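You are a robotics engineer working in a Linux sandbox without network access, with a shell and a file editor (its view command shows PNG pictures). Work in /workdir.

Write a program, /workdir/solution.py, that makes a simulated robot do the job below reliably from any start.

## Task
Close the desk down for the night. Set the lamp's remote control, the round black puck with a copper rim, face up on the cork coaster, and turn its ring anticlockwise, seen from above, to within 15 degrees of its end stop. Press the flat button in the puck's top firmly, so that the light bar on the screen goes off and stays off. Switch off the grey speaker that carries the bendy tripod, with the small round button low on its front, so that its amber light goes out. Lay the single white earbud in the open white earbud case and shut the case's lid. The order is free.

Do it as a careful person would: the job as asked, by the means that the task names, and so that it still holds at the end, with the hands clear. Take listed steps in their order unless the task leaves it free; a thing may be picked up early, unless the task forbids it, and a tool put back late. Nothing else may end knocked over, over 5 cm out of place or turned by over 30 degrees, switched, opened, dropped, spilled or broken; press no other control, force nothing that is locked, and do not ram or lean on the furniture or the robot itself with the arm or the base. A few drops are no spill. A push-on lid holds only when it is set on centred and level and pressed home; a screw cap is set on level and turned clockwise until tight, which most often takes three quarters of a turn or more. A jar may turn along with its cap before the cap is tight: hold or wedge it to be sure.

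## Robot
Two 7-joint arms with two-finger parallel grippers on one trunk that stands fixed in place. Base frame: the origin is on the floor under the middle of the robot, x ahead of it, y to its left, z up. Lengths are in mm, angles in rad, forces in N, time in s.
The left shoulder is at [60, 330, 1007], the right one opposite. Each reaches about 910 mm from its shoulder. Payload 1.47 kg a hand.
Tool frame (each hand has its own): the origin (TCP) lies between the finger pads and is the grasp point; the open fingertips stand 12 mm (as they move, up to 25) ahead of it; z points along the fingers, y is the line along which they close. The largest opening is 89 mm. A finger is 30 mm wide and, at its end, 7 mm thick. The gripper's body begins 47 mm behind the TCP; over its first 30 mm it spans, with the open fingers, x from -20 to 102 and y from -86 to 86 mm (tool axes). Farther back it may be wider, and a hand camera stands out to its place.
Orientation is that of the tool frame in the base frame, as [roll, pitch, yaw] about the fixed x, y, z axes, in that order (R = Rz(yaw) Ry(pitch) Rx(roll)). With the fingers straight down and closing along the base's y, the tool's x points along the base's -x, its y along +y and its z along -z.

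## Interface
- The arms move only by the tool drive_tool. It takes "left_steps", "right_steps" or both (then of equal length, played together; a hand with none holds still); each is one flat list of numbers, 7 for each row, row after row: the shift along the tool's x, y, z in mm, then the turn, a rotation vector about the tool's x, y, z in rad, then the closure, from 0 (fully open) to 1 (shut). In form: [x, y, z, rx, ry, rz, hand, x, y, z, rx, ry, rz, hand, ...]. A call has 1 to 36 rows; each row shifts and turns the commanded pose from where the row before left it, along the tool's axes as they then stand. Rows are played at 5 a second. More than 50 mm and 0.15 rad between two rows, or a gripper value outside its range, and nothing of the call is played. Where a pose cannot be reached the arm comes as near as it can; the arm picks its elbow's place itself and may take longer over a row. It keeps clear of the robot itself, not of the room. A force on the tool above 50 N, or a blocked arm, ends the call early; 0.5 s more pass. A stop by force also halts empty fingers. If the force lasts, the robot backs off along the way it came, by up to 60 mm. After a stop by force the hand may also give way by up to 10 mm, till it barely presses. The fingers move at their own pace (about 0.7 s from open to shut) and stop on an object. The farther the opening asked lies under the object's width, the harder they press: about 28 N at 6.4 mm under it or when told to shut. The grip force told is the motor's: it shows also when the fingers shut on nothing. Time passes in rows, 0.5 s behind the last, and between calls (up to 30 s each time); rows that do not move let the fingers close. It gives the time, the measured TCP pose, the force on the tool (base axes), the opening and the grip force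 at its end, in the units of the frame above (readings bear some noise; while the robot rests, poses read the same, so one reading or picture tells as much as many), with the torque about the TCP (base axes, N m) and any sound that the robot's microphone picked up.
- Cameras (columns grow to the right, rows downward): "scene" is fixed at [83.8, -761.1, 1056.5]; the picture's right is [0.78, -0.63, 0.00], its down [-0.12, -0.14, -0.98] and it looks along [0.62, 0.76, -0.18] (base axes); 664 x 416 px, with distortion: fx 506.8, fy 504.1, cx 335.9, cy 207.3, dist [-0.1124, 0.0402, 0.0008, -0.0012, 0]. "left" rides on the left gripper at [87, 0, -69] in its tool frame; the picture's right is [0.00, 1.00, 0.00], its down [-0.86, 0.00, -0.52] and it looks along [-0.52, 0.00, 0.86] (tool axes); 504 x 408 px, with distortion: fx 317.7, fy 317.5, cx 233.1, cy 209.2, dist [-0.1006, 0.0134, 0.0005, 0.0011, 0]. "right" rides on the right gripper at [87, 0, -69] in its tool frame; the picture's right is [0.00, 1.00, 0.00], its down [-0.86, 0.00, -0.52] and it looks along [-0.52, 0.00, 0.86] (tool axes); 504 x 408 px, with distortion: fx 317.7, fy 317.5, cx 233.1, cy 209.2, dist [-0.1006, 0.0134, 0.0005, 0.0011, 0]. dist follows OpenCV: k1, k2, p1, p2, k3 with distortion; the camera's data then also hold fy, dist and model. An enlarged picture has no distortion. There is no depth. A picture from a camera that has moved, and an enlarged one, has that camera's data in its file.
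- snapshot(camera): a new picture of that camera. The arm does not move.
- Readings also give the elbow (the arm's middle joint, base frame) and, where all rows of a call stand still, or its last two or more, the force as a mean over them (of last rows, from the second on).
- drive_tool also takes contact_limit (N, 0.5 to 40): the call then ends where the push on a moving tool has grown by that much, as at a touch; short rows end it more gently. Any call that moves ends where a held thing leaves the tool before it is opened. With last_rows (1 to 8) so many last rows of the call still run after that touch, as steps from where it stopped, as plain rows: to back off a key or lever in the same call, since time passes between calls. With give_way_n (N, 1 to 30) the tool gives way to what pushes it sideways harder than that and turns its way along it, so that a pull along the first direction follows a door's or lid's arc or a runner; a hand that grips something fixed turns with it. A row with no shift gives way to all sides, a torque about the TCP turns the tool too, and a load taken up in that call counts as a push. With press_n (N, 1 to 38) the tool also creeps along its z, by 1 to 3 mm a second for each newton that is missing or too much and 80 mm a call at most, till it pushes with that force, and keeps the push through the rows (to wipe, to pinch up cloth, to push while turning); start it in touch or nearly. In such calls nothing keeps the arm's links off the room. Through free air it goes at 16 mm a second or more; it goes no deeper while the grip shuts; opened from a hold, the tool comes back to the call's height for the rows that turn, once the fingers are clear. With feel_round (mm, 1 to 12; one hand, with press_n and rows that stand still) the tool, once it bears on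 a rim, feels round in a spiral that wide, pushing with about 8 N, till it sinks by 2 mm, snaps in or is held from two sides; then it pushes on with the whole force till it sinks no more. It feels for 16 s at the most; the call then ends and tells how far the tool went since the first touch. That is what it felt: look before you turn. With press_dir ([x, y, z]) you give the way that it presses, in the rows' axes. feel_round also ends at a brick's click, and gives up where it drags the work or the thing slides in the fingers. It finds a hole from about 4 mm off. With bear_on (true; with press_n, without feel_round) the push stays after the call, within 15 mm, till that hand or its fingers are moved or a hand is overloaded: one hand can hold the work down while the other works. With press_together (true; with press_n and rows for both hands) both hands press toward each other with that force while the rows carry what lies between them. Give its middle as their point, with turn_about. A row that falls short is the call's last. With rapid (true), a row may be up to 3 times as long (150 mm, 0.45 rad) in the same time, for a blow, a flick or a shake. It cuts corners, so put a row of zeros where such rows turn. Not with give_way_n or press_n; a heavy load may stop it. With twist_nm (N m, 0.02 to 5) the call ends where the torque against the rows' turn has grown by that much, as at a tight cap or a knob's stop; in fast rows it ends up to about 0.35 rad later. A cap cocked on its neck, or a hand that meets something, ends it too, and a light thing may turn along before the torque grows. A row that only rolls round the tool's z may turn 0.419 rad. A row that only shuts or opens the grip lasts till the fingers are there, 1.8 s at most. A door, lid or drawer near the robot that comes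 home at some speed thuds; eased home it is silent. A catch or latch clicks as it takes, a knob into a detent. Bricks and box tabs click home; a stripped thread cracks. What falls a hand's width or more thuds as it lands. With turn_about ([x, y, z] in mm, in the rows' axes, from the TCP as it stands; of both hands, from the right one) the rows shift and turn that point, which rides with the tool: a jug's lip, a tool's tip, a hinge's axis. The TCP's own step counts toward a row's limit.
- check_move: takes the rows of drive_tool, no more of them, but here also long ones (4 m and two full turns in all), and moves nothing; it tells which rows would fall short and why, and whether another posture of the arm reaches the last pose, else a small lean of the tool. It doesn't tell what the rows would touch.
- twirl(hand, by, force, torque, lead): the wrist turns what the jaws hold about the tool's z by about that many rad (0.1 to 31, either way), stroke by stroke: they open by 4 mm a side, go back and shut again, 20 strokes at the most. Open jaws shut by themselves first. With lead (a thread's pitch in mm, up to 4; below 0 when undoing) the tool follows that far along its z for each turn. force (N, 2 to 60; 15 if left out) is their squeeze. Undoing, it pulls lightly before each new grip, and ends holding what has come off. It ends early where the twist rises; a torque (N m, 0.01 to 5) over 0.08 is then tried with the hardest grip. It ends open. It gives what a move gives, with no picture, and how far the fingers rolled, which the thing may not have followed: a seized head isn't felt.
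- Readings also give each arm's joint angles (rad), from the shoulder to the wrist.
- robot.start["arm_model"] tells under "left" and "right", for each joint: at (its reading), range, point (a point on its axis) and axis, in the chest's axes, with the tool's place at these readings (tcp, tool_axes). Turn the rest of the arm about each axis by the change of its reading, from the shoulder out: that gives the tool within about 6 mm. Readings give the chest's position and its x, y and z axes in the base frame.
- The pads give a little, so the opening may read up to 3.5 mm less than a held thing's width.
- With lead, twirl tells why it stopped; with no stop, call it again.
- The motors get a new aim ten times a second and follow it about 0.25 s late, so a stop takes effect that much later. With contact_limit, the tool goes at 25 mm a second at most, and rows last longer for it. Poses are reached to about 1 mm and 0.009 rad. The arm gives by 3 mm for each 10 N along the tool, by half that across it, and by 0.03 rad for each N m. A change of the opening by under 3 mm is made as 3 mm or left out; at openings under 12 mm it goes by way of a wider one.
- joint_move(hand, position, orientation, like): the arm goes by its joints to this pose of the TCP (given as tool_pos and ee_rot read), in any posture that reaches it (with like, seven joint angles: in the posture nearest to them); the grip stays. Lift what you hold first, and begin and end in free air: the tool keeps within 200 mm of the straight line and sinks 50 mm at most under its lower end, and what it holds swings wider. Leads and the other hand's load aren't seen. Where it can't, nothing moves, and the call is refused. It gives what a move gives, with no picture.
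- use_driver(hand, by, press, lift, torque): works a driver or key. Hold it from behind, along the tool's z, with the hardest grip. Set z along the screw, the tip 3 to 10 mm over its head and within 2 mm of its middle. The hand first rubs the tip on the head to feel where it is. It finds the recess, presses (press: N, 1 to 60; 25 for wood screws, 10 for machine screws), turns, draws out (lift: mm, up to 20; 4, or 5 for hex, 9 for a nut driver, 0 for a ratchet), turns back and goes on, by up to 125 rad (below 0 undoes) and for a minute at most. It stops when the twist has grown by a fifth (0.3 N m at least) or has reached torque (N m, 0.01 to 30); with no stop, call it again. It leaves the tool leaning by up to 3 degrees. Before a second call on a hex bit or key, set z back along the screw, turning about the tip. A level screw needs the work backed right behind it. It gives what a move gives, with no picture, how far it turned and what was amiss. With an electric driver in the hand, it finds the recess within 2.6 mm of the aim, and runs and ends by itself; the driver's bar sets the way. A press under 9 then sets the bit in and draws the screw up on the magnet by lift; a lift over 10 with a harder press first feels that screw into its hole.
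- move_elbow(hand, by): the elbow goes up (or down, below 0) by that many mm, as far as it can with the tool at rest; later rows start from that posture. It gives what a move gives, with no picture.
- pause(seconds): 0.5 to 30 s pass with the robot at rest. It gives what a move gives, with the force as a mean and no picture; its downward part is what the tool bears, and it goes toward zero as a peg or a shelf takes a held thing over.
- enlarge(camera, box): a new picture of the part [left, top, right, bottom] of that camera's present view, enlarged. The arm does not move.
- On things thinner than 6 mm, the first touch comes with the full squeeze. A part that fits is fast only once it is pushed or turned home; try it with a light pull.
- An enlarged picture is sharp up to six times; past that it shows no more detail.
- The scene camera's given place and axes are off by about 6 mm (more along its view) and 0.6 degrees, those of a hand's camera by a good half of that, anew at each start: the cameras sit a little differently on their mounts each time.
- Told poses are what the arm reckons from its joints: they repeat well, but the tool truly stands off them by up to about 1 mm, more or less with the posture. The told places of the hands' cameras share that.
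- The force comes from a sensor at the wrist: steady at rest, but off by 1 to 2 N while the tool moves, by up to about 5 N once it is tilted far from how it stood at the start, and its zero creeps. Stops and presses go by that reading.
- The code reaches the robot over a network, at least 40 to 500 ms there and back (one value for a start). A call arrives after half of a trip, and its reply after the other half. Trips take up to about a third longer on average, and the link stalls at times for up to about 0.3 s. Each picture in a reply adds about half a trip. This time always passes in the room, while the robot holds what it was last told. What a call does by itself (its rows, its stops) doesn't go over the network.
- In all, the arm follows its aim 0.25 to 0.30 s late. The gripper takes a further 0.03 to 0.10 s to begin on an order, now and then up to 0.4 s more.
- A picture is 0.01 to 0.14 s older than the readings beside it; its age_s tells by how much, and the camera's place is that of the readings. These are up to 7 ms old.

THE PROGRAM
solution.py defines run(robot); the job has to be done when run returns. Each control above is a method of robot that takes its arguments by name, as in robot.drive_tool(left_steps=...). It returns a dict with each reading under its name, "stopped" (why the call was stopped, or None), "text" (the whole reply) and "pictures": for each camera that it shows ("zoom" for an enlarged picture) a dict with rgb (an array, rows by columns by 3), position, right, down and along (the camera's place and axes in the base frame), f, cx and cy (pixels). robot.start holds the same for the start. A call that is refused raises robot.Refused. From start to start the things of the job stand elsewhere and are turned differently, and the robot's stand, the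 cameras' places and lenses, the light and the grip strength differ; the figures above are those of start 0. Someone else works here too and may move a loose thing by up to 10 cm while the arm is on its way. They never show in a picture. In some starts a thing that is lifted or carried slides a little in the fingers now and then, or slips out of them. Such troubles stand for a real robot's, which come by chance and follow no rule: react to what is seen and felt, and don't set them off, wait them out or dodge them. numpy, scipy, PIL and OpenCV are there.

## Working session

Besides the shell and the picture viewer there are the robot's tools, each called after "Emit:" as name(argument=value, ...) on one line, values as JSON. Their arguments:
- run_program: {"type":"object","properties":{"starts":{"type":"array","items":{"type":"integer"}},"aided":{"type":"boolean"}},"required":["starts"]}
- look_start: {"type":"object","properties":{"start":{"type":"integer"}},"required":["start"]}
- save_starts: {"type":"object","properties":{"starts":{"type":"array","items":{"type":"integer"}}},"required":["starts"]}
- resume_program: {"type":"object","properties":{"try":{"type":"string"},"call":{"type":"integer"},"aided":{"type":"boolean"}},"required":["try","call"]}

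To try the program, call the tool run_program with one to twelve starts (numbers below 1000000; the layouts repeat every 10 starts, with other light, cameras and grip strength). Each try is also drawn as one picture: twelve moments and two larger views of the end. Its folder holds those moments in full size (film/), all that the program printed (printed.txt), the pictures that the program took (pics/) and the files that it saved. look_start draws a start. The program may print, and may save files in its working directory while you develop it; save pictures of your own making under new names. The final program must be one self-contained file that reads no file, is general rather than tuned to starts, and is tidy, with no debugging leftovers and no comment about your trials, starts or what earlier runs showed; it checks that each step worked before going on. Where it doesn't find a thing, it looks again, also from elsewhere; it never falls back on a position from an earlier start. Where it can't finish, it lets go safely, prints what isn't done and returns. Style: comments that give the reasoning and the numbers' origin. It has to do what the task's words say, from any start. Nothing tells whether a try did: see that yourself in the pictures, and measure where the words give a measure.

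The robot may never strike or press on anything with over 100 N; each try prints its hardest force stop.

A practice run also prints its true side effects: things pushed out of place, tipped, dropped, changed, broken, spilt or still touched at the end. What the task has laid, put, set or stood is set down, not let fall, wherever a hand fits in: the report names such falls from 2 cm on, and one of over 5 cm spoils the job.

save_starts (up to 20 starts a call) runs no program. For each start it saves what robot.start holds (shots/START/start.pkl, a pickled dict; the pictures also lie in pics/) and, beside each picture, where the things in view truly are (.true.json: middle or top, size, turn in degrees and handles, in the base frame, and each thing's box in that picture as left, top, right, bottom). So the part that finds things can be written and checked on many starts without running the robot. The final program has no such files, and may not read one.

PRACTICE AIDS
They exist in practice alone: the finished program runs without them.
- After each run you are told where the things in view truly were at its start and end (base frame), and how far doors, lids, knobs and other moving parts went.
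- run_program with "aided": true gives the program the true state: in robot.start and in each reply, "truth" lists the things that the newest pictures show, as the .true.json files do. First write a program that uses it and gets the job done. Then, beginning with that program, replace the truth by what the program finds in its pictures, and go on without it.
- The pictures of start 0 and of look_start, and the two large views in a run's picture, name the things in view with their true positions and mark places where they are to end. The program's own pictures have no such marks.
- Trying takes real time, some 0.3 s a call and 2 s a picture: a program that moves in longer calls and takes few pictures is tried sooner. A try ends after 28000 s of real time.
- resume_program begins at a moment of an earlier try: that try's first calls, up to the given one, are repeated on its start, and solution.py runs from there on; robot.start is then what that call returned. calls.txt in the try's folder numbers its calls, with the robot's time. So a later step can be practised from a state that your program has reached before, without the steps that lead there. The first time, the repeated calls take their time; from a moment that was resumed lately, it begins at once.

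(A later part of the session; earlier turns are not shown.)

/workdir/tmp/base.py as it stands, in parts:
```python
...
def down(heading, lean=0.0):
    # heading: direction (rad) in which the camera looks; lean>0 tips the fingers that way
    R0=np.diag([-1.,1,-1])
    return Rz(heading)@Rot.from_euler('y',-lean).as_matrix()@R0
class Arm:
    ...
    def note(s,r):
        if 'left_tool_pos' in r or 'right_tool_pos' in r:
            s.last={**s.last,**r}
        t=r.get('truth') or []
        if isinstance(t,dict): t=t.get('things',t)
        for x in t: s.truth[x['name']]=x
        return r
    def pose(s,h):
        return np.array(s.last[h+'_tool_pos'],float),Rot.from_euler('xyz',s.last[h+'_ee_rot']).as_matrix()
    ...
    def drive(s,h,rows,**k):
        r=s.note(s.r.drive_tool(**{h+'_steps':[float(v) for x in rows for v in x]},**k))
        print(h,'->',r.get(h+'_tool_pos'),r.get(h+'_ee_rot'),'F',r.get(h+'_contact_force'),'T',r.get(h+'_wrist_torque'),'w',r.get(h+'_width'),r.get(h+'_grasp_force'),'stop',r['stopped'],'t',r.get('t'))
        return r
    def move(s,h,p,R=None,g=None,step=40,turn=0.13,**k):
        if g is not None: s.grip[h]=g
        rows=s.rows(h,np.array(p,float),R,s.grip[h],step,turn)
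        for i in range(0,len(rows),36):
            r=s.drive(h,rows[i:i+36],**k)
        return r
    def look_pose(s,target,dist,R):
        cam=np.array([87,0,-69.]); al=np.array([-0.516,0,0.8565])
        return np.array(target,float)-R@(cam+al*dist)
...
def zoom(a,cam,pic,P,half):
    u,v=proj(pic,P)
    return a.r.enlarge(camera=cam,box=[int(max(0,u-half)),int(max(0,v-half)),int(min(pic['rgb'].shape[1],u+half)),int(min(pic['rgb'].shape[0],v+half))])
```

Emit:
run_program(starts=[0], aided=true)

```text
start 0: the program crashed; ended at 4 s after 1 calls; force stops 0; side effects: none; picture: runs/002_start0/film.png
truly, at the start (base frame, mm): lamp controller middle [560.0, -120.0, 771.0], turned -90.0 degrees; coaster middle [570.0, 20.0, 766.0], turned -90.0 degrees; brightness ring middle [560.0, -120.0, 787.0], turned to 150.0 degrees (shut 0.0, open 180.0); lamp button middle [560.0, -120.0, 794.0], slid to -0.0 (shut 0.0, open 2.0); bench speaker power button middle [771.0, -368.0, 920.0], slid to -0.0 (shut 0.0, open 2.0); earbud middle [533.0, -199.0, 768.0], turned 68.0 degrees; earbud case middle [628.0, -354.0, 767.0], turned 173.0 degrees; earbud case lid middle [624.0, -386.0, 795.0], turned to 100.0 degrees (shut 0.0, open 105.0); paper towel middle [540.0, 177.0, 768.0], its own corners [[470.0, 132.0, 760.0], [490.0, 118.0, 784.0], [588.0, 108.0, 768.0], [569.0, 105.0, 763.0]], 53% lying open; menu key middle [683.0, 72.0, 774.0], slid to -0.0 (shut 0.0, open 1.0); second ctrl key middle [688.0, 44.0, 774.0], slid to -0.0 (shut 0.0, open 1.0); second alt key middle [678.0, 97.0, 774.0], slid to -0.0 (shut 0.0, open 1.0); left key middle [693.0, 17.0, 774.0], slid to -0.0 (shut 0.0, open 1.0); down key middle [697.0, -2.0, 774.0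], slid to -0.0 (shut 0.0, open 1.0); second shift key middle [706.0, 55.0, 775.0], slid to -0.0 (shut 0.0, open 1.0); slash key middle [701.0, 85.0, 775.0], slid to -0.0 (shut 0.0, open 1.0)
truly, at the end (base frame, mm): lamp controller middle [560.0, -120.0, 771.0], turned -90.0 degrees; coaster middle [570.0, 20.0, 766.0], turned -90.0 degrees; brightness ring middle [560.0, -120.0, 787.0], turned to 150.0 degrees (shut 0.0, open 180.0); lamp button middle [560.0, -120.0, 794.0], slid to -0.0 (shut 0.0, open 2.0); bench speaker power button middle [771.0, -368.0, 920.0], slid to -0.0 (shut 0.0, open 2.0); earbud middle [533.0, -199.0, 768.0], turned 68.0 degrees; earbud case middle [628.0, -354.0, 767.0], turned 173.0 degrees; earbud case lid middle [624.0, -386.0, 795.0], turned to 100.0 degrees (shut 0.0, open 105.0); charging cable middle [550.0, -392.0, 713.0]; spare thin lead middle [801.0, -332.0, 780.0]; stylus box lid middle [823.0, -333.0, 795.0], turned to -0.0 degrees (shut 0.0, open 150.0); stylus box middle [823.0, -333.0, 783.0], turned -136.0 degrees; cable drawer middle [691.0, -267.0, 660.0], slid to 0.0 (shut 0.0, open 320.0); usb charger middle [788.0, -195.0, 778.0], turned -146.0 degrees; bench speaker stand middle [866.0, -334.0, 828.0], turned -107.0 degrees; keypad enter key middle [726.0, -96.0, 774.0], slid to -0.0 (shut 0.0, open 1.0)
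truly, parts that move: brightness ring turns from 0 (shut) to 180 (open) degrees: 150 at the start, 150 to 150 on the way, 150 at the end; lamp button slides from 0 (shut) to 2 (open) mm: -0 at the start, -0 to -0 on the way, -0 at the end; bench speaker power button slides from 0 (shut) to 2 (open) mm: -0 at the start, -0 to -0 on the way, -0 at the end; earbud case lid turns from 0 (shut) to 105 (open) degrees: 100 at the start, 100 to 100 on the way, 100 at the end; menu key slides from 0 (shut) to 1 (open) mm: -0 at the start, -0 to -0 on the way, -0 at the end; second ctrl key slides from 0 (shut) to 1 (open) mm: -0 at the start, -0 to -0 on the way, -0 at the end; second alt key slides from 0 (shut) to 1 (open) mm: -0 at the start, -0 to -0 on the way, -0 at the end; left key slides from 0 (shut) to 1 (open) mm: -0 at the start, -0 to -0 on the way, -0 at the end
['stopped', 'text', 't', 'left_tool_pos', 'left_ee_rot', 'left_contact_force', 'left_wrist_torque', 'left_width', 'left_grasp_force', 'left_joint angles', 'left_elbow', 'right_tool_pos', 'right_ee_rot', 'right_contact_force', 'right_wrist_torque', 'right_width', 'right_grasp_force', 'right_joint angles', 'right_elbow', 'chest position', 'chest axes', 'truth', 'pictures', 'arm_model']
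right -> [617.1, -354.7, 860.6] [3.141, 0.0, 3.141] F [0.0, 0.1, 0.0] T [0.0, -0.01, 0.01] w 88.8 0.0 stop None t 3.8
t: 3.8
left_tool_pos: [514.7, 29.5, 1063.4]
left_ee_rot: [3.142, 0.0, -3.141]
left_contact_force: [0.0, 0.0, -0.1]
left_wrist_torque: [0.01, -0.01, -0.01]
left_width: 88.8
left_grasp_force: 0.1
left_joint angles: [0.248, 0.251, 0.398, 1.471, -0.098, 1.44, -2.492]
left_elbow: [170.9, 281.0, 1279.0]
right_tool_pos: [617.1, -354.7, 860.6]
right_ee_rot: [3.141, 0.0, 3.141]
right_contact_force: [0.0, 0.1, 0.0]
right_wrist_torque: [0.0, -0.01, 0.01]
right_width: 88.8
right_grasp_force: 0.0
right_joint angles: [-2.187, -0.963, 1.798, 1.754, 0.988, 1.281, 2.501]
right_elbow: [244.9, -157.9, 1164.9]
right joints allow a turn about the tool's z of: [0.524, -6.109]
chest position: [0.0, 0.3, 1006.9]
chest axes: [[1.0, 0.0, 0.0], [0.0, 1.0, 0.0], [0.0, 0.0, 1.0]]
dict_keys(['stopped', 'text', 't', 'left_tool_pos', 'left_ee_rot', 'left_contact_force', 'left_wrist_torque', 'left_width', 'left_grasp_force', 'left_joint angles', 'left_elbow', 'right_tool_pos', 'right_ee_rot', 'right_contact_force', 'right_wrist_torque', 'right_width', 'right_grasp_force', 'right_joint angles', 'right_elbow', "right joints allow a turn about the tool's z of", 'chest position', 'chest axes', 'truth', 'pictures']) dict_keys([])
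Traceback (most recent call last):
  File "solution.py", line 59, in run
    z=zoom(a,'right',r['pictures']['right'],c,70); print(z['text'],{k:v for k,v in z['pictures']['zoom'].items() if k!='rgb'},z['pictures']['zoom']['rgb'].shape)
                     ~~~~~~~~~~~~~^^^^^^^^^
KeyError: 'right'
```

```bash
cd /workdir; cat >> tmp/base.py <<'E'
def snap(a,cam):
    return a.note(a.r.snapshot(camera=cam))['pictures'][cam]
E
cat tmp/base.py > solution.py; cat >> solution.py <<'E'
def run(robot):
    a=Arm(robot); T=a.truth
    R=down(0)
    c=T['earbud case']['centre']
    r=a.move('right',a.look_pose(c,190,R),R)
    z=zoom(a,'right',snap(a,'right'),c,70); print(z['text'][:300],z.keys(),{k:v for k,v in z['pictures']['zoom'].items() if k!='rgb'},z['pictures']['zoom']['rgb'].shape)
    R=down(0,-0.54)
    r=a.move('right',a.look_pose(c,200,R),R)
    zoom(a,'right',snap(a,'right'),c,70)
    R=down(0)
    c=T['earbud']['centre']
    r=a.move('right',a.look_pose(c,170,R),R)
    zoom(a,'right',snap(a,'right'),c,45)
    c=T['lamp button']['centre']
    r=a.move('right',a.look_pose(c,190,R),R)
    zoom(a,'right',snap(a,'right'),c,90)
    c=T['bench speaker power button']['centre']
    R=down(-0.29,0.6)
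    r=a.move('right',[500,-300,1000],R)
    r=a.move('right',a.look_pose(c,250,R),R)
    zoom(a,'right',snap(a,'right'),c,90)
    print(robot.check_move(right_steps=[0,0,700,0,0,0,0]))
E
```

```text
(no output)
```

Emit:
run_program(starts=[0], aided=true)

```text
start 0: the program ran to its end; ended at 15 s after 17 calls; force stops 0; side effects: none; picture: runs/003_start0/film.png
truly, at the start (base frame, mm): lamp controller middle [560.0, -120.0, 771.0], turned -90.0 degrees; coaster middle [570.0, 20.0, 766.0], turned -90.0 degrees; brightness ring middle [560.0, -120.0, 787.0], turned to 150.0 degrees (shut 0.0, open 180.0); lamp button middle [560.0, -120.0, 794.0], slid to -0.0 (shut 0.0, open 2.0); bench speaker power button middle [771.0, -368.0, 920.0], slid to -0.0 (shut 0.0, open 2.0); earbud middle [533.0, -199.0, 768.0], turned 68.0 degrees; earbud case middle [628.0, -354.0, 767.0], turned 173.0 degrees; earbud case lid middle [624.0, -386.0, 795.0], turned to 100.0 degrees (shut 0.0, open 105.0); paper towel middle [540.0, 177.0, 768.0], its own corners [[470.0, 132.0, 760.0], [490.0, 118.0, 784.0], [588.0, 108.0, 768.0], [569.0, 105.0, 763.0]], 53% lying open; menu key middle [683.0, 72.0, 774.0], slid to -0.0 (shut 0.0, open 1.0); second ctrl key middle [688.0, 44.0, 774.0], slid to -0.0 (shut 0.0, open 1.0); second alt key middle [678.0, 97.0, 774.0], slid to -0.0 (shut 0.0, open 1.0); left key middle [693.0, 17.0, 774.0], slid to -0.0 (shut 0.0, open 1.0); down key middle [697.0, -2.0, 774.0], slid to -0.0 (shut 0.0, open 1.0); second shift key middle [706.0, 55.0, 775.0], slid to -0.0 (shut 0.0, open 1.0); slash key middle [701.0, 85.0, 775.0], slid to -0.0 (shut 0.0, open 1.0)
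truly, at the end (base frame, mm): lamp controller middle [560.0, -120.0, 771.0], turned -90.0 degrees; coaster middle [570.0, 20.0, 766.0], turned -90.0 degrees; brightness ring middle [560.0, -120.0, 787.0], turned to 150.0 degrees (shut 0.0, open 180.0); lamp button middle [560.0, -120.0, 794.0], slid to -0.0 (shut 0.0, open 2.0); bench speaker power button middle [777.0, -381.0, 921.0], slid to -0.0 (shut 0.0, open 2.0); earbud middle [533.0, -199.0, 768.0], turned 68.0 degrees; earbud case middle [628.0, -354.0, 767.0], turned 173.0 degrees; earbud case lid middle [624.0, -386.0, 795.0], turned to 100.0 degrees (shut 0.0, open 105.0); bench speaker middle [887.0, -360.0, 1035.0], turned -107.0 degrees; side tripod leg end middle [825.0, -471.0, 1149.0], turned to -0.0 degrees (shut 0.0, open 60.0); long tripod leg end middle [872.0, -246.0, 1157.0], turned to -0.0 degrees (shut 0.0, open 60.0); stylus box lid middle [825.0, -335.0, 798.0], turned to -0.0 degrees (shut 0.0, open 150.0); spare thin lead middle [802.0, -334.0, 782.0]; side tripod leg middle [854.0, -430.0, 1194.0], turned to 0.0 degrees (shut 0.0, open 60.0); bench speaker stand middle [868.0, -338.0, 829.0], turned -107.0 degrees; stylus box middle [824.0, -335.0, 785.0], turned -136.0 degrees
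truly, parts that move: brightness ring turns from 0 (shut) to 180 (open) degrees: 150 at the start, 150 to 150 on the way, 150 at the end; lamp button slides from 0 (shut) to 2 (open) mm: -0 at the start, -0 to -0 on the way, -0 at the end; bench speaker power button slides from 0 (shut) to 2 (open) mm: -0 at the start, -0 to -0 on the way, -0 at the end; earbud case lid turns from 0 (shut) to 105 (open) degrees: 100 at the start, 100 to 100 on the way, 100 at the end; menu key slides from 0 (shut) to 1 (open) mm: -0 at the start, -0 to -0 on the way, -0 at the end; second ctrl key slides from 0 (shut) to 1 (open) mm: -0 at the start, -0 to -0 on the way, -0 at the end; second alt key slides from 0 (shut) to 1 (open) mm: -0 at the start, -0 to -0 on the way, -0 at the end; left key slides from 0 (shut) to 1 (open) mm: -0 at the start, -0 to -0 on the way, -0 at the end
-1.0], 'pivot': [560.0, -120.0, 787.0], 'now': 150.0, 'shut_open': [0.0, 180.0]}, {'name': 'lamp button', 'centre': [560.0, -120.0, 794.0], 'handles': [[560.0, -120.0, 796.0]], 'moves': 'slides', 'axis': [0.0, 0.0, -1.0], 'now': -0.0, 'shut_open': [0.0, 2.0]}, {'name': 'bench speaker power button', 'centre': [777.0, -381.0, 921.0], 'handles': [[775.0, -381.0, 921.0]], 'moves': 'slides', 'axis': [0.95, -0.29, -0.06], 'now': -0.0, 'shut_open': [0.0, 2.0]}, {'name': 'earbud', 'centre': [533.0, -199.0, 768.0], 'size': [14.0, 29.0, 11.0], 'yaw': 68.0, 'tilt': 0, 'foot_top_z': [763.0, 774.0]}, {'name': 'earbud case', 'centre': [628.0, -354.0, 767.0], 'size': [55.0, 43.0, 14.0], 'yaw': 173.0, 'tilt': 0, 'foot_top_z': [760.0, 773.0]}, {'name': 'earbud case lid', 'centre': [624.0, -386.0, 795.0], 'handles': [[624.0, -387.0, 816.0]], 'moves': 'turns', 'axis': [0.99, -0.12, 0.0], 'pivot': [625.0, -376.0, 774.0], 'now':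 100.0, 'shut_open': [0.0, 105.0]}, {'name': 'bench speaker', 'centre': [887.0, -360.0, 1035.0], 'size': [182.0, 194.0, 279.0], 'yaw': -107.0, 'tilt': 5, 'foot_top_z': [884.0, 1185.0]}, {'name': 'side tripod leg end', 'centre': [825.0, -471.0, 1149.0], 'handles': [[821.0, -477.0, 1136.0]], 'moves': 'turns', 'axis': [-0.81, 0.58, 0.07], 'pivot': [835.0, -455.0, 1179.0], 'now': -0.0, 'shut_open': [0.0, 60.0]}, {'name': 'long tripod leg end', 'centre': [872.0, -246.0, 1157.0], 'handles': [[870.0, -241.0, 1148.0]], 'moves': 'turns', 'axis': [0.98, 0.21, -0.02], 'pivot': [880.0, -265.0, 1192.0], 'now': -0.0, 'shut_open': [0.0, 60.0]}, {'name': 'stylus box lid', 'centre': [825.0, -335.0, 798.0], 'handles': [[809.0, -319.0, 799.0]], 'moves': 'turns', 'axis': [0.72, 0.69, 0.03], 'pivot': [840.0, -352.0, 795.0], 'now': -0.0, 'shut_open': [0.0, 150.0]}, {'name': 'spare thin lead', 'centre': [802.0, -334.0, 782.0], 'corners': [[867.0, -333.0, 795.0], [764.0, -302.0, 773.0], [724.0, -387.0, 761.0], [854.0, -383.0, 772.0]], 'top_z': 808.0}, {'name': 'side tripod leg', 'centre': [854.0, -430.0, 1194.0], 'handles': [[844.0, -440.0, 1190.0]], 'moves': 'turns', 'axis': [-0.81, 0.58, 0.07], 'pivot': [876.0, -407.0, 1207.0], 'now': 0.0, 'shut_open': [0.0, 60.0]}, {'name': 'bench speaker stand', 'centre': [868.0, -338.0, 829.0], 'size': [172.0, 190.0, 136.0], 'yaw': -107.0, 'tilt': 5, 'foot_top_z': [750.0, 907.0]}, {'name': 'stylus box', 'centre': [824.0, -335.0, 785.0], 'size': [122.0, 46.0, 22.0], 'yaw': -136.0, 'tilt': 5, 'foot_top_z': [771.0, 800.0]}], 'pictures': {}}
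```

```bash
cd /workdir; cut -c1-420 runs/003_start0/printed.txt; cat runs/003_start0/calls.txt | cut -c1-150; ls runs/003_start0/* | head -60
```

```text
right -> [616.9, -354.2, 859.7] [3.14, -0.003, 3.141] F [0.2, 0.0, -0.1] T [0.01, 0.01, 0.01] w 88.8 0.1 stop None t 3.0
2.88 times; it has an f, cx and cy of its own dict_keys(['stopped', 'text', '2.88 times; it has an f, cx and cy of its own', 'truth', 'pictures']) {'position': array([ 530.7, -354.2,  929.6]), 'right': array([2.e-04, 1.e+00, 4.e-04]), 'down': array([ 8.564e-01, -4.000e-04,  5.164e-01]), 'along': array([ 5.164e-01,  2.000e-04, -8.564e-01]), 'f': 916.5, 'cx': 252.3, 'cy': 207.7, 'age_s': 0.021} (408, 504, 3)
right -> [652.9, -353.3, 864.8] [-3.129, -0.347, 3.14] F [-0.2, -0.4, -0.5] T [0.07, 0.01, -0.03] w 88.8 0.0 stop stopped in row 5 (right hand): the arm was blocked; the commanded pose is now the measured one t 5.2
right -> [532.1, -198.1, 845.3] [3.138, 0.0, 3.14] F [0.2, 0.5, 0.1] T [-0.06, 0.03, 0.0] w 88.8 0.0 stop None t 7.7
right -> [548.9, -120.8, 887.4] [-3.142, 0.0, 3.14] F [0.3, -0.3, 0.0] T [0.04, 0.02, 0.01] w 88.8 0.1 stop None t 9.6
right -> [499.9, -300.4, 1000.9] [3.138, 0.602, 2.85] F [0.2, 0.5, -0.1] T [-0.05, 0.02, -0.02] w 88.8 0.0 stop None t 12.1
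right -> [666.1, -347.0, 1016.2] [-3.142, 0.597, 2.85] F [0.2, 0.7, 0.0] T [-0.06, 0.0, -0.04] w 88.8 0.1 stop None t 13.8
{'stopped': None, 'text': 'right hand would fall short: row 1 (row 1: joint 7 at its end (1 is at the shoulder); short by 305.0 mm and 0.0 rad; no clear posture reaches the last pose from here)', 'right hand would fall short': 'row 1 (row 1: joint 7 at its end (1 is at the shoulder); short by 305.0 mm and 0.0 rad; no clear posture reaches the last pose from here)', 'truth': [{'name': 'lamp controller', 'centre': [560
1 3.0 s drive_tool
2 3.1 s snapshot
3 3.4 s enlarge
4 5.2 s drive_tool
5 5.4 s snapshot
6 5.7 s enlarge
7 7.7 s drive_tool
8 7.8 s snapshot
9 8.1 s enlarge
10 9.6 s drive_tool
11 9.7 s snapshot
12 10.0 s enlarge
13 12.1 s drive_tool
14 13.8 s drive_tool
15 14.0 s snapshot
16 14.2 s enlarge
17 14.5 s check_move
runs/003_start0/calls.txt
runs/003_start0/film.png
runs/003_start0/printed.txt
runs/003_start0/solution.py

runs/003_start0/film:
00_0s.png
01_0s.png
02_5s.png
03_5s.png
04_5s.png
05_5s.png
06_12s.png
07_12s.png
08_12s.png
09_12s.png
10_15s.png
11_15s.png

runs/003_start0/pics:
000_left.json
000_left.png
000_right.json
000_right.png
000_scene.json
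000_scene.png
002_right.json
002_right.png
003_zoom.json
003_zoom.png
006_right.json
006_right.png
007_zoom.json
007_zoom.png
009_right.json
009_right.png
010_zoom.json
010_zoom.png
012_right.json
012_right.png
013_zoom.json
013_zoom.png
017_right.json
017_right.png
018_zoom.json
018_zoom.png
```

View /workdir/runs/003_start0/film.png

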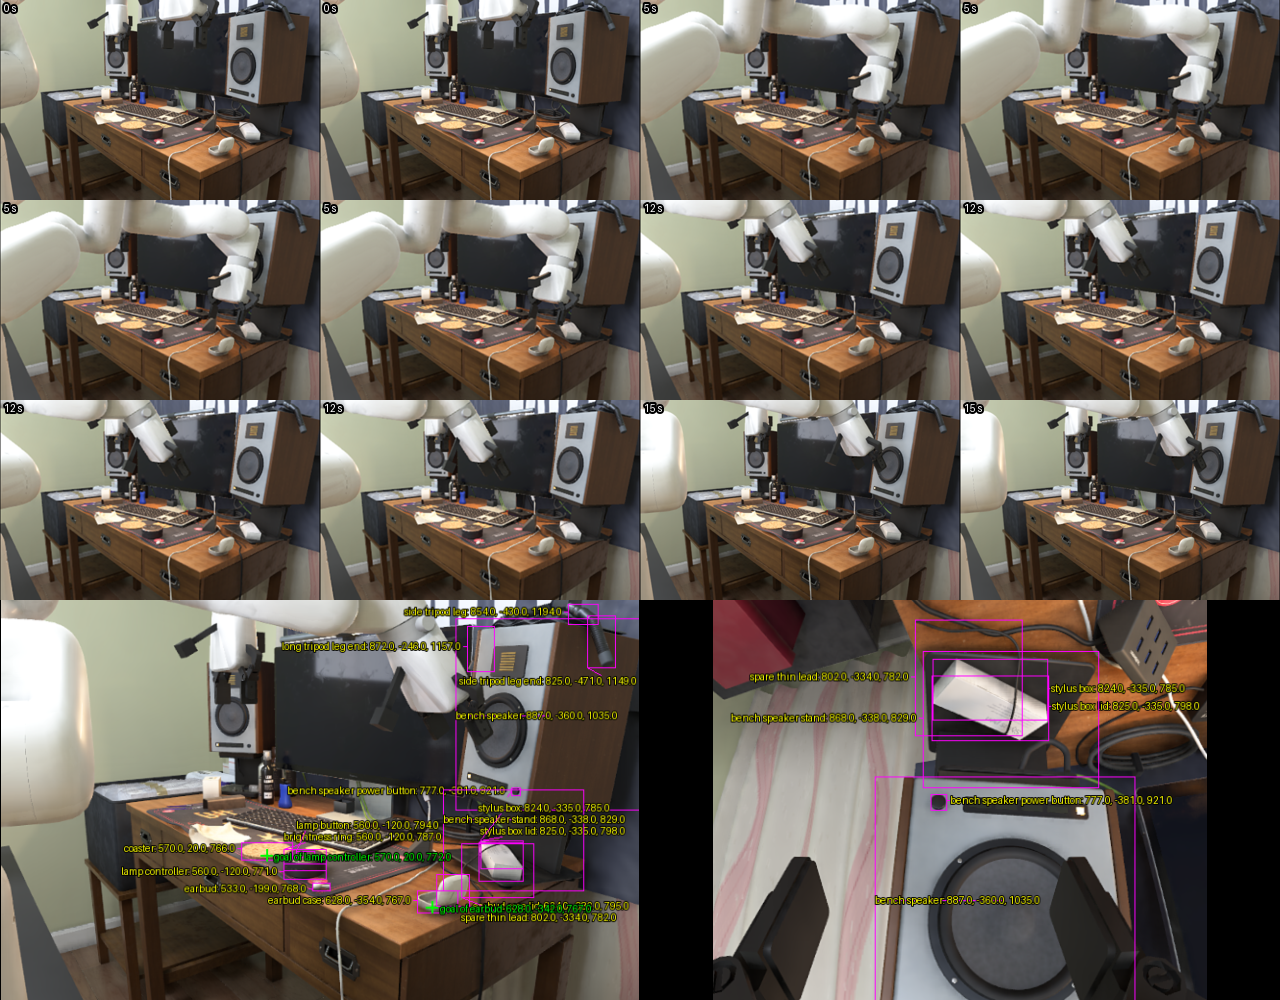

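```bash
cd /workdir; cat > tmp/mont.py <<'E'
import sys
from PIL import Image
out=sys.argv[1]; n=int(sys.argv[2]); sc=float(sys.argv[3]); fs=sys.argv[4:]
ims=[Image.open(f).convert('RGB') for f in fs]
ims=[i.resize((int(i.width*sc),int(i.height*sc)),Image.LANCZOS) if sc!=1 else i for i in ims]
w=max(i.width for i in ims);h=max(i.height for i in ims)
M=Image.new('RGB',(w*n,h*((len(ims)+n-1)//n)))
for k,i in enumerate(ims): M.paste(i,((k%n)*w,(k//n)*h))
M.save(out)
E
P=runs/003_start0/pics; python3 tmp/mont.py tmp/m.png 3 1 $P/003_zoom.png $P/007_zoom.png $P/010_zoom.png $P/013_zoom.png $P/018_zoom.png $P/002_right.png
```

```text
(no output)
```

View /workdir/tmp/m.png

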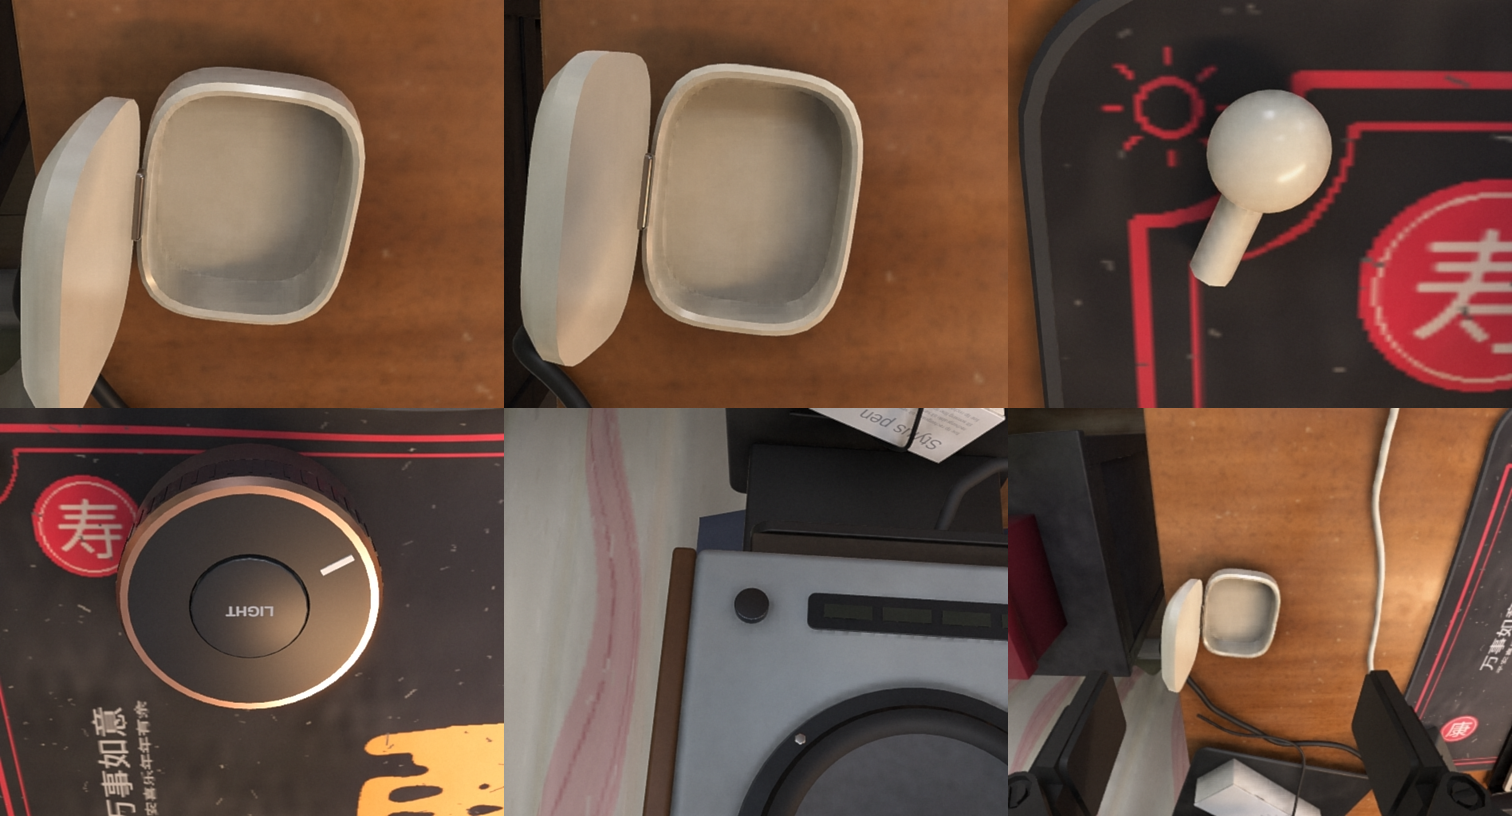

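```bash
cd /workdir; cat >> tmp/base.py <<'E'
def tip(w):
    s=(w/2-9.4)/54.7
    return 12+54.7*np.sqrt(1-s*s)-42
def turn_to(a,h,p,head,g=None):
    # heading taken literally (not wrapped), in steps
    p0,R0=a.pose(h)
    h0=getattr(a,'head',0.)
    n=int(np.ceil(abs(head-h0)/2.0)) or 1
    for k in range(1,n+1):
        a.move(h,p0+(np.array(p,float)-p0)*k/n,down(h0+(head-h0)*k/n),g)
    a.head=head
def show(a,*names):
    for n in names:
        x=a.truth.get(n,{}); print('   ',n,{k:x[k] for k in('centre','yaw','tilt','now') if k in x})
def extra(r):
    print('   TXT',[l for l in r['text'].split('\n') if not l.startswith(('left_','right_','chest','t:'))])
E
cat tmp/base.py > solution.py; cat >> solution.py <<'E'
def run(robot):
    a=Arm(robot); T=a.truth; H='right'
    a.move('left',[380,330,1100])
    e=T['earbud']; ang=np.radians(e['yaw']-90)
    c=np.array(e['centre'])-3*np.array([np.cos(ang),np.sin(ang),0])
    turn_to(a,H,[c[0],c[1],850],ang,0.3)
    for g in (0.5,0.65): a.move(H,[c[0],c[1],850],None,g)
    snap(a,H)
    r=a.move(H,[c[0],c[1],763+24.6+8],down(ang))
    r=a.move(H,[c[0],c[1],763+24.6-3],down(ang),contact_limit=3,step=2); extra(r)
    r=a.move(H,a.pose(H)[0]+[0,0,1.5],down(ang))
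    snap(a,H)
    a.grip[H]=1; r=a.drive(H,[[0]*6+[1]]); extra(r)
    snap(a,H)
    a.move(H,[c[0],c[1],850],down(ang))
    pic=snap(a,H); show(a,'earbud'); zoom(a,H,pic,a.pose(H)[0]+[0,0,-20],60)
    k=T['earbud case']; kc=np.array(k['centre']); hd=np.radians(k['yaw']-90)
    turn_to(a,H,[kc[0],kc[1],850],hd)
    snap(a,H); snap(a,'scene')
    a.move(H,[kc[0],kc[1],763+24.6+15],down(hd))
    r=a.move(H,[kc[0],kc[1],763+24.6-5],down(hd),contact_limit=2,step=2); extra(r)
    snap(a,H); show(a,'earbud','earbud case','earbud case lid')
    a.grip[H]=0.78; r=a.drive(H,[[0]*6+[0.78]])
    a.move(H,[kc[0],kc[1],860],down(hd))
    pic=snap(a,H); show(a,'earbud','earbud case','earbud case lid')
    # lid
    f=np.array([np.cos(hd),np.sin(hd),0]); piv=np.array(T['earbud case lid']['pivot'])
    def at(s,z): return piv+f*s+[0,0,z+24]
    a.move(H,at(-40,60),down(hd),1.0)
    a.move(H,at(-40,34),down(hd))
    for s,z in ((-26,34),(-20,34),(-14,34),(-8,33),(0,32),(8,29),(16,25),(22,20),(26,15)):
        r=a.move(H,at(s,z),down(hd),step=3); extra(r)
        snap(a,'scene'); show(a,'earbud case','earbud case lid')
    r=a.move(H,at(26,5),down(hd),contact_limit=4,step=2); extra(r)
    a.move(H,at(26,90),down(hd))
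    snap(a,H);show(a,'earbud','earbud case','earbud case lid')
E
```

```text
(no output)
```

Emit:
run_program(starts=[0], aided=true)

```text
start 0: the program ran to its end; ended at 48 s after 46 calls; force stops 0; side effects: none; picture: runs/004_start0/film.png
truly, at the start (base frame, mm): lamp controller middle [560.0, -120.0, 771.0], turned -90.0 degrees; coaster middle [570.0, 20.0, 766.0], turned -90.0 degrees; brightness ring middle [560.0, -120.0, 787.0], turned to 150.0 degrees (shut 0.0, open 180.0); lamp button middle [560.0, -120.0, 794.0], slid to -0.0 (shut 0.0, open 2.0); bench speaker power button middle [771.0, -368.0, 920.0], slid to -0.0 (shut 0.0, open 2.0); earbud middle [533.0, -199.0, 768.0], turned 68.0 degrees; earbud case middle [628.0, -354.0, 767.0], turned 173.0 degrees; earbud case lid middle [624.0, -386.0, 795.0], turned to 100.0 degrees (shut 0.0, open 105.0); paper towel middle [540.0, 177.0, 768.0], its own corners [[470.0, 132.0, 760.0], [490.0, 118.0, 784.0], [588.0, 108.0, 768.0], [569.0, 105.0, 763.0]], 53% lying open; menu key middle [683.0, 72.0, 774.0], slid to -0.0 (shut 0.0, open 1.0); second ctrl key middle [688.0, 44.0, 774.0], slid to -0.0 (shut 0.0, open 1.0); second alt key middle [678.0, 97.0, 774.0], slid to -0.0 (shut 0.0, open 1.0); left key middle [693.0, 17.0, 774.0], slid to -0.0 (shut 0.0, open 1.0); down key middle [697.0, -2.0, 774.0], slid to -0.0 (shut 0.0, open 1.0); second shift key middle [706.0, 55.0, 775.0], slid to -0.0 (shut 0.0, open 1.0); slash key middle [701.0, 85.0, 775.0], slid to -0.0 (shut 0.0, open 1.0)
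truly, at the end (base frame, mm): lamp controller middle [560.0, -120.0, 771.0], turned -90.0 degrees; coaster middle [570.0, 20.0, 766.0], turned -90.0 degrees; brightness ring middle [560.0, -120.0, 787.0], turned to 150.0 degrees (shut 0.0, open 180.0); lamp button middle [560.0, -120.0, 794.0], slid to -0.0 (shut 0.0, open 2.0); bench speaker power button middle [771.0, -368.0, 920.0], slid to -0.0 (shut 0.0, open 2.0); earbud middle [627.0, -350.0, 769.0], turned 174.0 degrees; earbud case middle [627.0, -354.0, 767.0], turned 173.0 degrees; earbud case lid middle [627.0, -354.0, 780.0], turned to -0.0 degrees (shut 0.0, open 105.0); charging cable middle [550.0, -392.0, 713.0]; spare thin lead middle [801.0, -332.0, 780.0]; stylus box lid middle [823.0, -333.0, 795.0], turned to -0.0 degrees (shut 0.0, open 150.0); stylus box middle [823.0, -333.0, 783.0], turned -136.0 degrees; usb charger middle [788.0, -195.0, 778.0], turned -146.0 degrees; cable drawer middle [691.0, -267.0, 660.0], slid to 0.0 (shut 0.0, open 320.0); bench speaker stand middle [866.0, -334.0, 828.0], turned -107.0 degrees; bench speaker middle [877.0, -338.0, 1035.0], turned -107.0 degrees
truly, parts that move: brightness ring turns from 0 (shut) to 180 (open) degrees: 150 at the start, 150 to 150 on the way, 150 at the end; lamp button slides from 0 (shut) to 2 (open) mm: -0 at the start, -0 to -0 on the way, -0 at the end; bench speaker power button slides from 0 (shut) to 2 (open) mm: -0 at the start, -0 to -0 on the way, -0 at the end; earbud case lid turns from 0 (shut) to 105 (open) degrees: 100 at the start, 0 to 100.1 on the way, -0 at the end; menu key slides from 0 (shut) to 1 (open) mm: -0 at the start, -0 to -0 on the way, -0 at the end; second ctrl key slides from 0 (shut) to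 1 (open) mm: -0 at the start, -0 to -0 on the way, -0 at the end; second alt key slides from 0 (shut) to 1 (open) mm: -0 at the start, -0 to -0 on the way, -0 at the end; left key slides from 0 (shut) to 1 (open) mm: -0 at the start, -0 to -0 on the way, -0 at the end
0.0 22.3 stop None t 37.4
   TXT ["right joints allow a turn about the tool's z of: [2.094, -4.538]"]
    earbud case {'centre': [627.0, -353.0, 767.0], 'yaw': 173.0, 'tilt': 0}
    earbud case lid {'centre': [626.0, -366.0, 795.0], 'now': 50.2}
right -> [624.9, -368.4, 826.8] [-3.14, 0.002, -1.693] F [-0.3, -0.1, 0.2] T [0.02, -0.06, 0.0] w 0.0 22.4 stop None t 39.0
   TXT ["right joints allow a turn about the tool's z of: [2.094, -4.538]"]
    earbud case {'centre': [627.0, -353.0, 767.0], 'yaw': 173.0, 'tilt': 0}
    earbud case lid {'centre': [626.0, -362.0, 793.0], 'now': 37.8}
right -> [626.1, -359.3, 822.9] [3.133, -0.002, -1.695] F [0.0, -0.2, 0.3] T [0.04, -0.01, 0.01] w 0.0 22.4 stop None t 40.8
   TXT ["right joints allow a turn about the tool's z of: [2.094, -4.538]"]
    earbud case {'centre': [627.0, -353.0, 767.0], 'yaw': 173.0, 'tilt': 0}
    earbud case lid {'centre': [627.0, -358.0, 789.0], 'now': 25.0}
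right -> [626.0, -354.7, 818.0] [-3.14, 0.003, -1.693] F [-0.1, 0.0, 0.3] T [0.01, -0.01, 0.0] w 0.0 22.3 stop None t 42.5
   TXT ["right joints allow a turn about the tool's z of: [2.094, -4.538]"]
    earbud case {'centre': [627.0, -353.0, 767.0], 'yaw': 173.0, 'tilt': 0}
    earbud case lid {'centre': [627.0, -356.0, 786.0], 'now': 15.4}
right -> [627.7, -349.7, 813.3] [-3.14, 0.002, -1.693] F [-0.1, 0.0, 0.2] T [0.0, -0.02, 0.0] w 0.0 22.8 stop None t 44.1
   TXT ["right joints allow a turn about the tool's z of: [2.094, -4.538]", 'heard: click']
    earbud case {'centre': [627.0, -353.0, 767.0], 'yaw': 173.0, 'tilt': 0}
    earbud case lid {'centre': [627.0, -353.0, 780.0], 'now': 0.0}
right -> [627.9, -351.1, 807.3] [3.138, -0.005, -1.693] F [-0.3, -0.1, 0.8] T [0.01, -0.04, 0.01] w 0.0 21.8 stop stopped in row 6 (right hand): the force on the tool changed by as much as was asked; the commanded pose now lies on the row's line, as far along as the tool got t 46.4
   TXT ["right joints allow a turn about the tool's z of: [2.094, -4.538]", "stopped in row 6 (right hand): the force on the tool changed by as much as was asked; the commanded pose now lies on the row's line, as far along as the tool got"]
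right -> [626.6, -348.9, 887.8] [-3.14, -0.004, -1.691] F [-0.2, 0.2, 0.1] T [-0.01, -0.04, 0.01] w 0.0 22.4 stop None t 47.8
    earbud {'centre': [627.0, -350.0, 769.0], 'yaw': 174.0, 'tilt': 0}
    earbud case {'centre': [627.0, -354.0, 767.0], 'yaw': 173.0, 'tilt': 0}
    earbud case lid {'centre': [627.0, -354.0, 780.0], 'now': -0.0}
```

```bash
cd /workdir; grep -v "TXT \[\"right joints allow a turn about the tool's z of: [^\"]*\"\]" runs/004_start0/printed.txt | cut -c1-190 | head -44; P=runs/004_start0/pics; ls $P | grep png | tr '\n' ' '
```

```text
left -> [381.2, 330.1, 1100.7] [3.142, 0.0, -3.141] F [-0.1, 0.1, 0.1] T [-0.03, 0.0, 0.0] w 88.8 0.2 stop None t 3.3
right -> [530.4, -198.5, 849.3] [-3.14, -0.003, 2.756] F [0.0, -0.1, -0.2] T [0.02, 0.0, 0.01] w 62.0 0.1 stop None t 5.6
right -> [530.8, -197.3, 851.1] [3.14, -0.004, 2.757] F [0.0, -0.1, -0.2] T [0.01, 0.0, 0.01] w 44.9 0.1 stop None t 6.7
right -> [530.1, -197.9, 850.0] [-3.141, -0.004, 2.757] F [0.0, -0.1, -0.2] T [0.03, 0.01, 0.01] w 30.7 0.0 stop None t 8.2
right -> [530.2, -198.1, 795.3] [3.141, 0.005, 2.758] F [0.2, -0.1, -0.2] T [0.02, 0.01, 0.01] w 30.7 0.1 stop None t 9.6
right -> [529.8, -197.7, 787.8] [3.14, -0.001, 2.757] F [-0.1, 0.2, 0.4] T [-0.01, -0.01, 0.02] w 30.7 0.0 stop stopped in row 6 (right hand): the force on the tool changed by as much as was
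   TXT ["right joints allow a turn about the tool's z of: [0.0, -6.283]", "stopped in row 6 (right hand): the force on the tool changed by as much as was asked; the commanded pose now lies o
right -> [529.9, -197.7, 788.8] [3.138, -0.002, 2.759] F [-0.1, -0.2, 0.1] T [0.03, -0.01, 0.02] w 30.7 0.1 stop None t 12.6
right -> [529.9, -197.7, 788.8] [3.138, -0.002, 2.759] F [0.0, -0.2, 0.1] T [0.02, -0.01, 0.02] w 13.9 27.3 stop None t 14.2
right -> [529.8, -198.1, 850.7] [-3.136, 0.002, 2.758] F [-0.1, 0.2, -0.1] T [-0.04, -0.01, 0.0] w 13.9 28.2 stop None t 15.6
    earbud {'centre': [533.0, -199.0, 831.0], 'yaw': 68.0, 'tilt': 1}
right -> [628.9, -352.5, 849.6] [-3.14, 0.0, -1.695] F [0.0, 0.4, 0.2] T [-0.02, 0.0, 0.0] w 13.9 27.8 stop None t 19.9
right -> [627.8, -355.3, 802.6] [3.141, 0.002, -1.696] F [-0.3, 0.0, 0.2] T [0.01, -0.04, 0.0] w 13.9 27.7 stop None t 21.6
right -> [627.4, -354.0, 789.6] [-3.141, 0.002, -1.688] F [0.0, -0.1, 0.7] T [0.02, -0.01, 0.01] w 13.9 28.2 stop stopped in row 9 (right hand): the force on the tool changed by as much as w
   TXT ["right joints allow a turn about the tool's z of: [2.094, -4.538]", "stopped in row 9 (right hand): the force on the tool changed by as much as was asked; the commanded pose now lies
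    earbud {'centre': [628.0, -350.0, 770.0], 'yaw': 173.0, 'tilt': 1}
    earbud case {'centre': [628.0, -354.0, 767.0], 'yaw': 173.0, 'tilt': 0}
    earbud case lid {'centre': [624.0, -386.0, 795.0], 'now': 100.1}
right -> [627.4, -354.0, 789.5] [-3.141, 0.002, -1.688] F [-0.1, 0.0, 0.2] T [0.01, -0.02, 0.0] w 20.1 0.1 stop None t 25.5
right -> [628.1, -353.1, 860.5] [3.14, -0.005, -1.696] F [0.0, 0.5, 0.0] T [-0.04, -0.02, 0.0] w 20.1 0.1 stop None t 26.6
    earbud {'centre': [627.0, -350.0, 769.0], 'yaw': 174.0, 'tilt': 0}
    earbud case {'centre': [627.0, -354.0, 767.0], 'yaw': 173.0, 'tilt': 0}
    earbud case lid {'centre': [623.0, -386.0, 795.0], 'now': 100.1}
right -> [619.4, -415.5, 857.3] [-3.14, 0.003, -1.691] F [-0.1, -0.1, -0.1] T [0.04, -0.02, 0.01] w 0.0 23.2 stop None t 28.1
right -> [618.9, -417.8, 832.3] [-3.14, 0.002, -1.693] F [-0.1, 0.0, 0.1] T [0.01, -0.02, -0.01] w 0.0 22.3 stop None t 29.2
right -> [620.9, -400.5, 831.4] [3.138, -0.005, -1.691] F [-0.2, -0.2, 0.2] T [0.04, -0.04, 0.01] w 0.0 22.6 stop None t 31.1
    earbud case {'centre': [627.0, -354.0, 767.0], 'yaw': 173.0, 'tilt': 0}
    earbud case lid {'centre': [624.0, -383.0, 796.0], 'now': 90.9}
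right -> [621.7, -396.3, 831.6] [-3.14, 0.002, -1.693] F [-0.3, -0.2, 0.3] T [0.04, -0.05, 0.0] w 0.0 22.6 stop None t 32.5
    earbud case {'centre': [627.0, -354.0, 767.0], 'yaw': 173.0, 'tilt': 0}
    earbud case lid {'centre': [624.0, -380.0, 797.0], 'now': 83.6}
right -> [622.5, -390.3, 832.2] [-3.14, 0.002, -1.693] F [-0.2, -0.1, 0.1] T [0.01, -0.03, 0.0] w 0.0 22.2 stop None t 34.1
    earbud case {'centre': [627.0, -354.0, 767.0], 'yaw': 173.0, 'tilt': 0}
    earbud case lid {'centre': [624.0, -376.0, 797.0], 'now': 73.8}
right -> [622.6, -383.3, 831.0] [3.14, -0.005, -1.693] F [-0.1, 0.0, 0.3] T [0.02, -0.02, 0.0] w 0.0 22.4 stop None t 35.8
    earbud case {'centre': [627.0, -353.0, 767.0], 'yaw': 173.0, 'tilt': 0}
    earbud case lid {'centre': [625.0, -371.0, 797.0], 'now': 61.6}
right -> [624.1, -376.3, 830.1] [-3.14, 0.002, -1.693] F [-0.1, -0.1, 0.3] T [0.03, -0.02, 0.0] w 0.0 22.3 stop None t 37.4
    earbud case {'centre': [627.0, -353.0, 767.0], 'yaw': 173.0, 'tilt': 0}
    earbud case lid {'centre': [626.0, -366.0, 795.0], 'now': 50.2}
right -> [624.9, -368.4, 826.8] [-3.14, 0.002, -1.693] F [-0.3, -0.1, 0.2] T [0.02, -0.06, 0.0] w 0.0 22.4 stop None t 39.0
    earbud case {'centre': [627.0, -353.0, 767.0], 'yaw': 173.0, 'tilt': 0}
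    earbud case lid {'centre': [626.0, -362.0, 793.0], 'now': 37.8}
right -> [626.1, -359.3, 822.9] [3.133, -0.002, -1.695] F [0.0, -0.2, 0.3] T [0.04, -0.01, 0.01] w 0.0 22.4 stop None t 40.8
000_left.png 000_right.png 000_scene.png 006_right.png 011_right.png 013_right.png 015_right.png 016_zoom.png 019_right.png 020_scene.png 023_right.png 027_right.png 032_scene.png 034_scene.png 036_scene.png 038_scene.png 040_scene.png 042_scene.png 044_scene.png 046_scene.png 048_scene.png 051_right.png 
```

```bash
cd /workdir; P=runs/004_start0/pics; python3 tmp/mont.py tmp/m.png 4 0.9 $P/006_right.png $P/011_right.png $P/015_right.png $P/016_zoom.png $P/019_right.png $P/023_right.png $P/027_right.png $P/051_right.png
cat tmp/base.py > solution.py; cat >> solution.py <<'E'
def run(robot):
    a=Arm(robot); T=a.truth; H='right'
    a.move('left',[380,330,1100])
    c=np.array(T['lamp controller']['centre']); k=np.array(T['coaster']['centre'])
    def lamp():
        R=down(0,1.1); turn_to(a,H,[450,-150,1000],0); a.move(H,[500,-150,1000],R); p=snap(a,H); snap(a,'scene'); a.move(H,[450,-150,1000],down(0))
    lamp()
    turn_to(a,H,[c[0],c[1],850],0,0.0)
    snap(a,H)
    a.move(H,[c[0],c[1],781+17.5],down(0))
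    a.grip[H]=1; r=a.drive(H,[[0]*6+[1]])
    a.move(H,[c[0],c[1],781+17.5+25],down(0)); r=a.note(robot.pause(seconds=0.5)); print(r['right_contact_force'])
    snap(a,H); show(a,'lamp controller','brightness ring')
    a.move(H,[k[0],k[1],781+17.5+25],down(0))
    snap(a,H)
    r=a.move(H,[k[0],k[1],781+17.5+0],down(0),contact_limit=3,step=3)
    snap(a,H); show(a,'lamp controller','brightness ring','coaster')
    for i in range(6):
        r=a.drive(H,[[0,0,0,0,0,-np.radians(7),1]]*4+[[0]*6+[1]]*2); extra(r)
        snap(a,H); show(a,'lamp controller','brightness ring','coaster')
    a.grip[H]=0; r=a.drive(H,[[0]*6+[0]]); a.head=np.radians(168)
    a.move(H,[k[0],k[1],880],None)
    turn_to(a,H,[k[0],k[1],880],0,1.0)
    zoom(a,H,snap(a,H),k+[0,0,30],90)
    lamp()
    a.move(H,[k[0],k[1],802+24+30],down(0))
    a.move(H,[k[0],k[1],802+24+5],down(0))
    for z in (1,0,-1,-2,-3,-4,-5):
        r=a.move(H,[k[0],k[1],802+24+z],down(0)); extra(r)
        snap(a,'scene'); show(a,'lamp button')
    a.move(H,[k[0],k[1],880],down(0))
    zoom(a,H,snap(a,H),k+[0,0,30],90)
    lamp()
E
```

```text
(no output)
```

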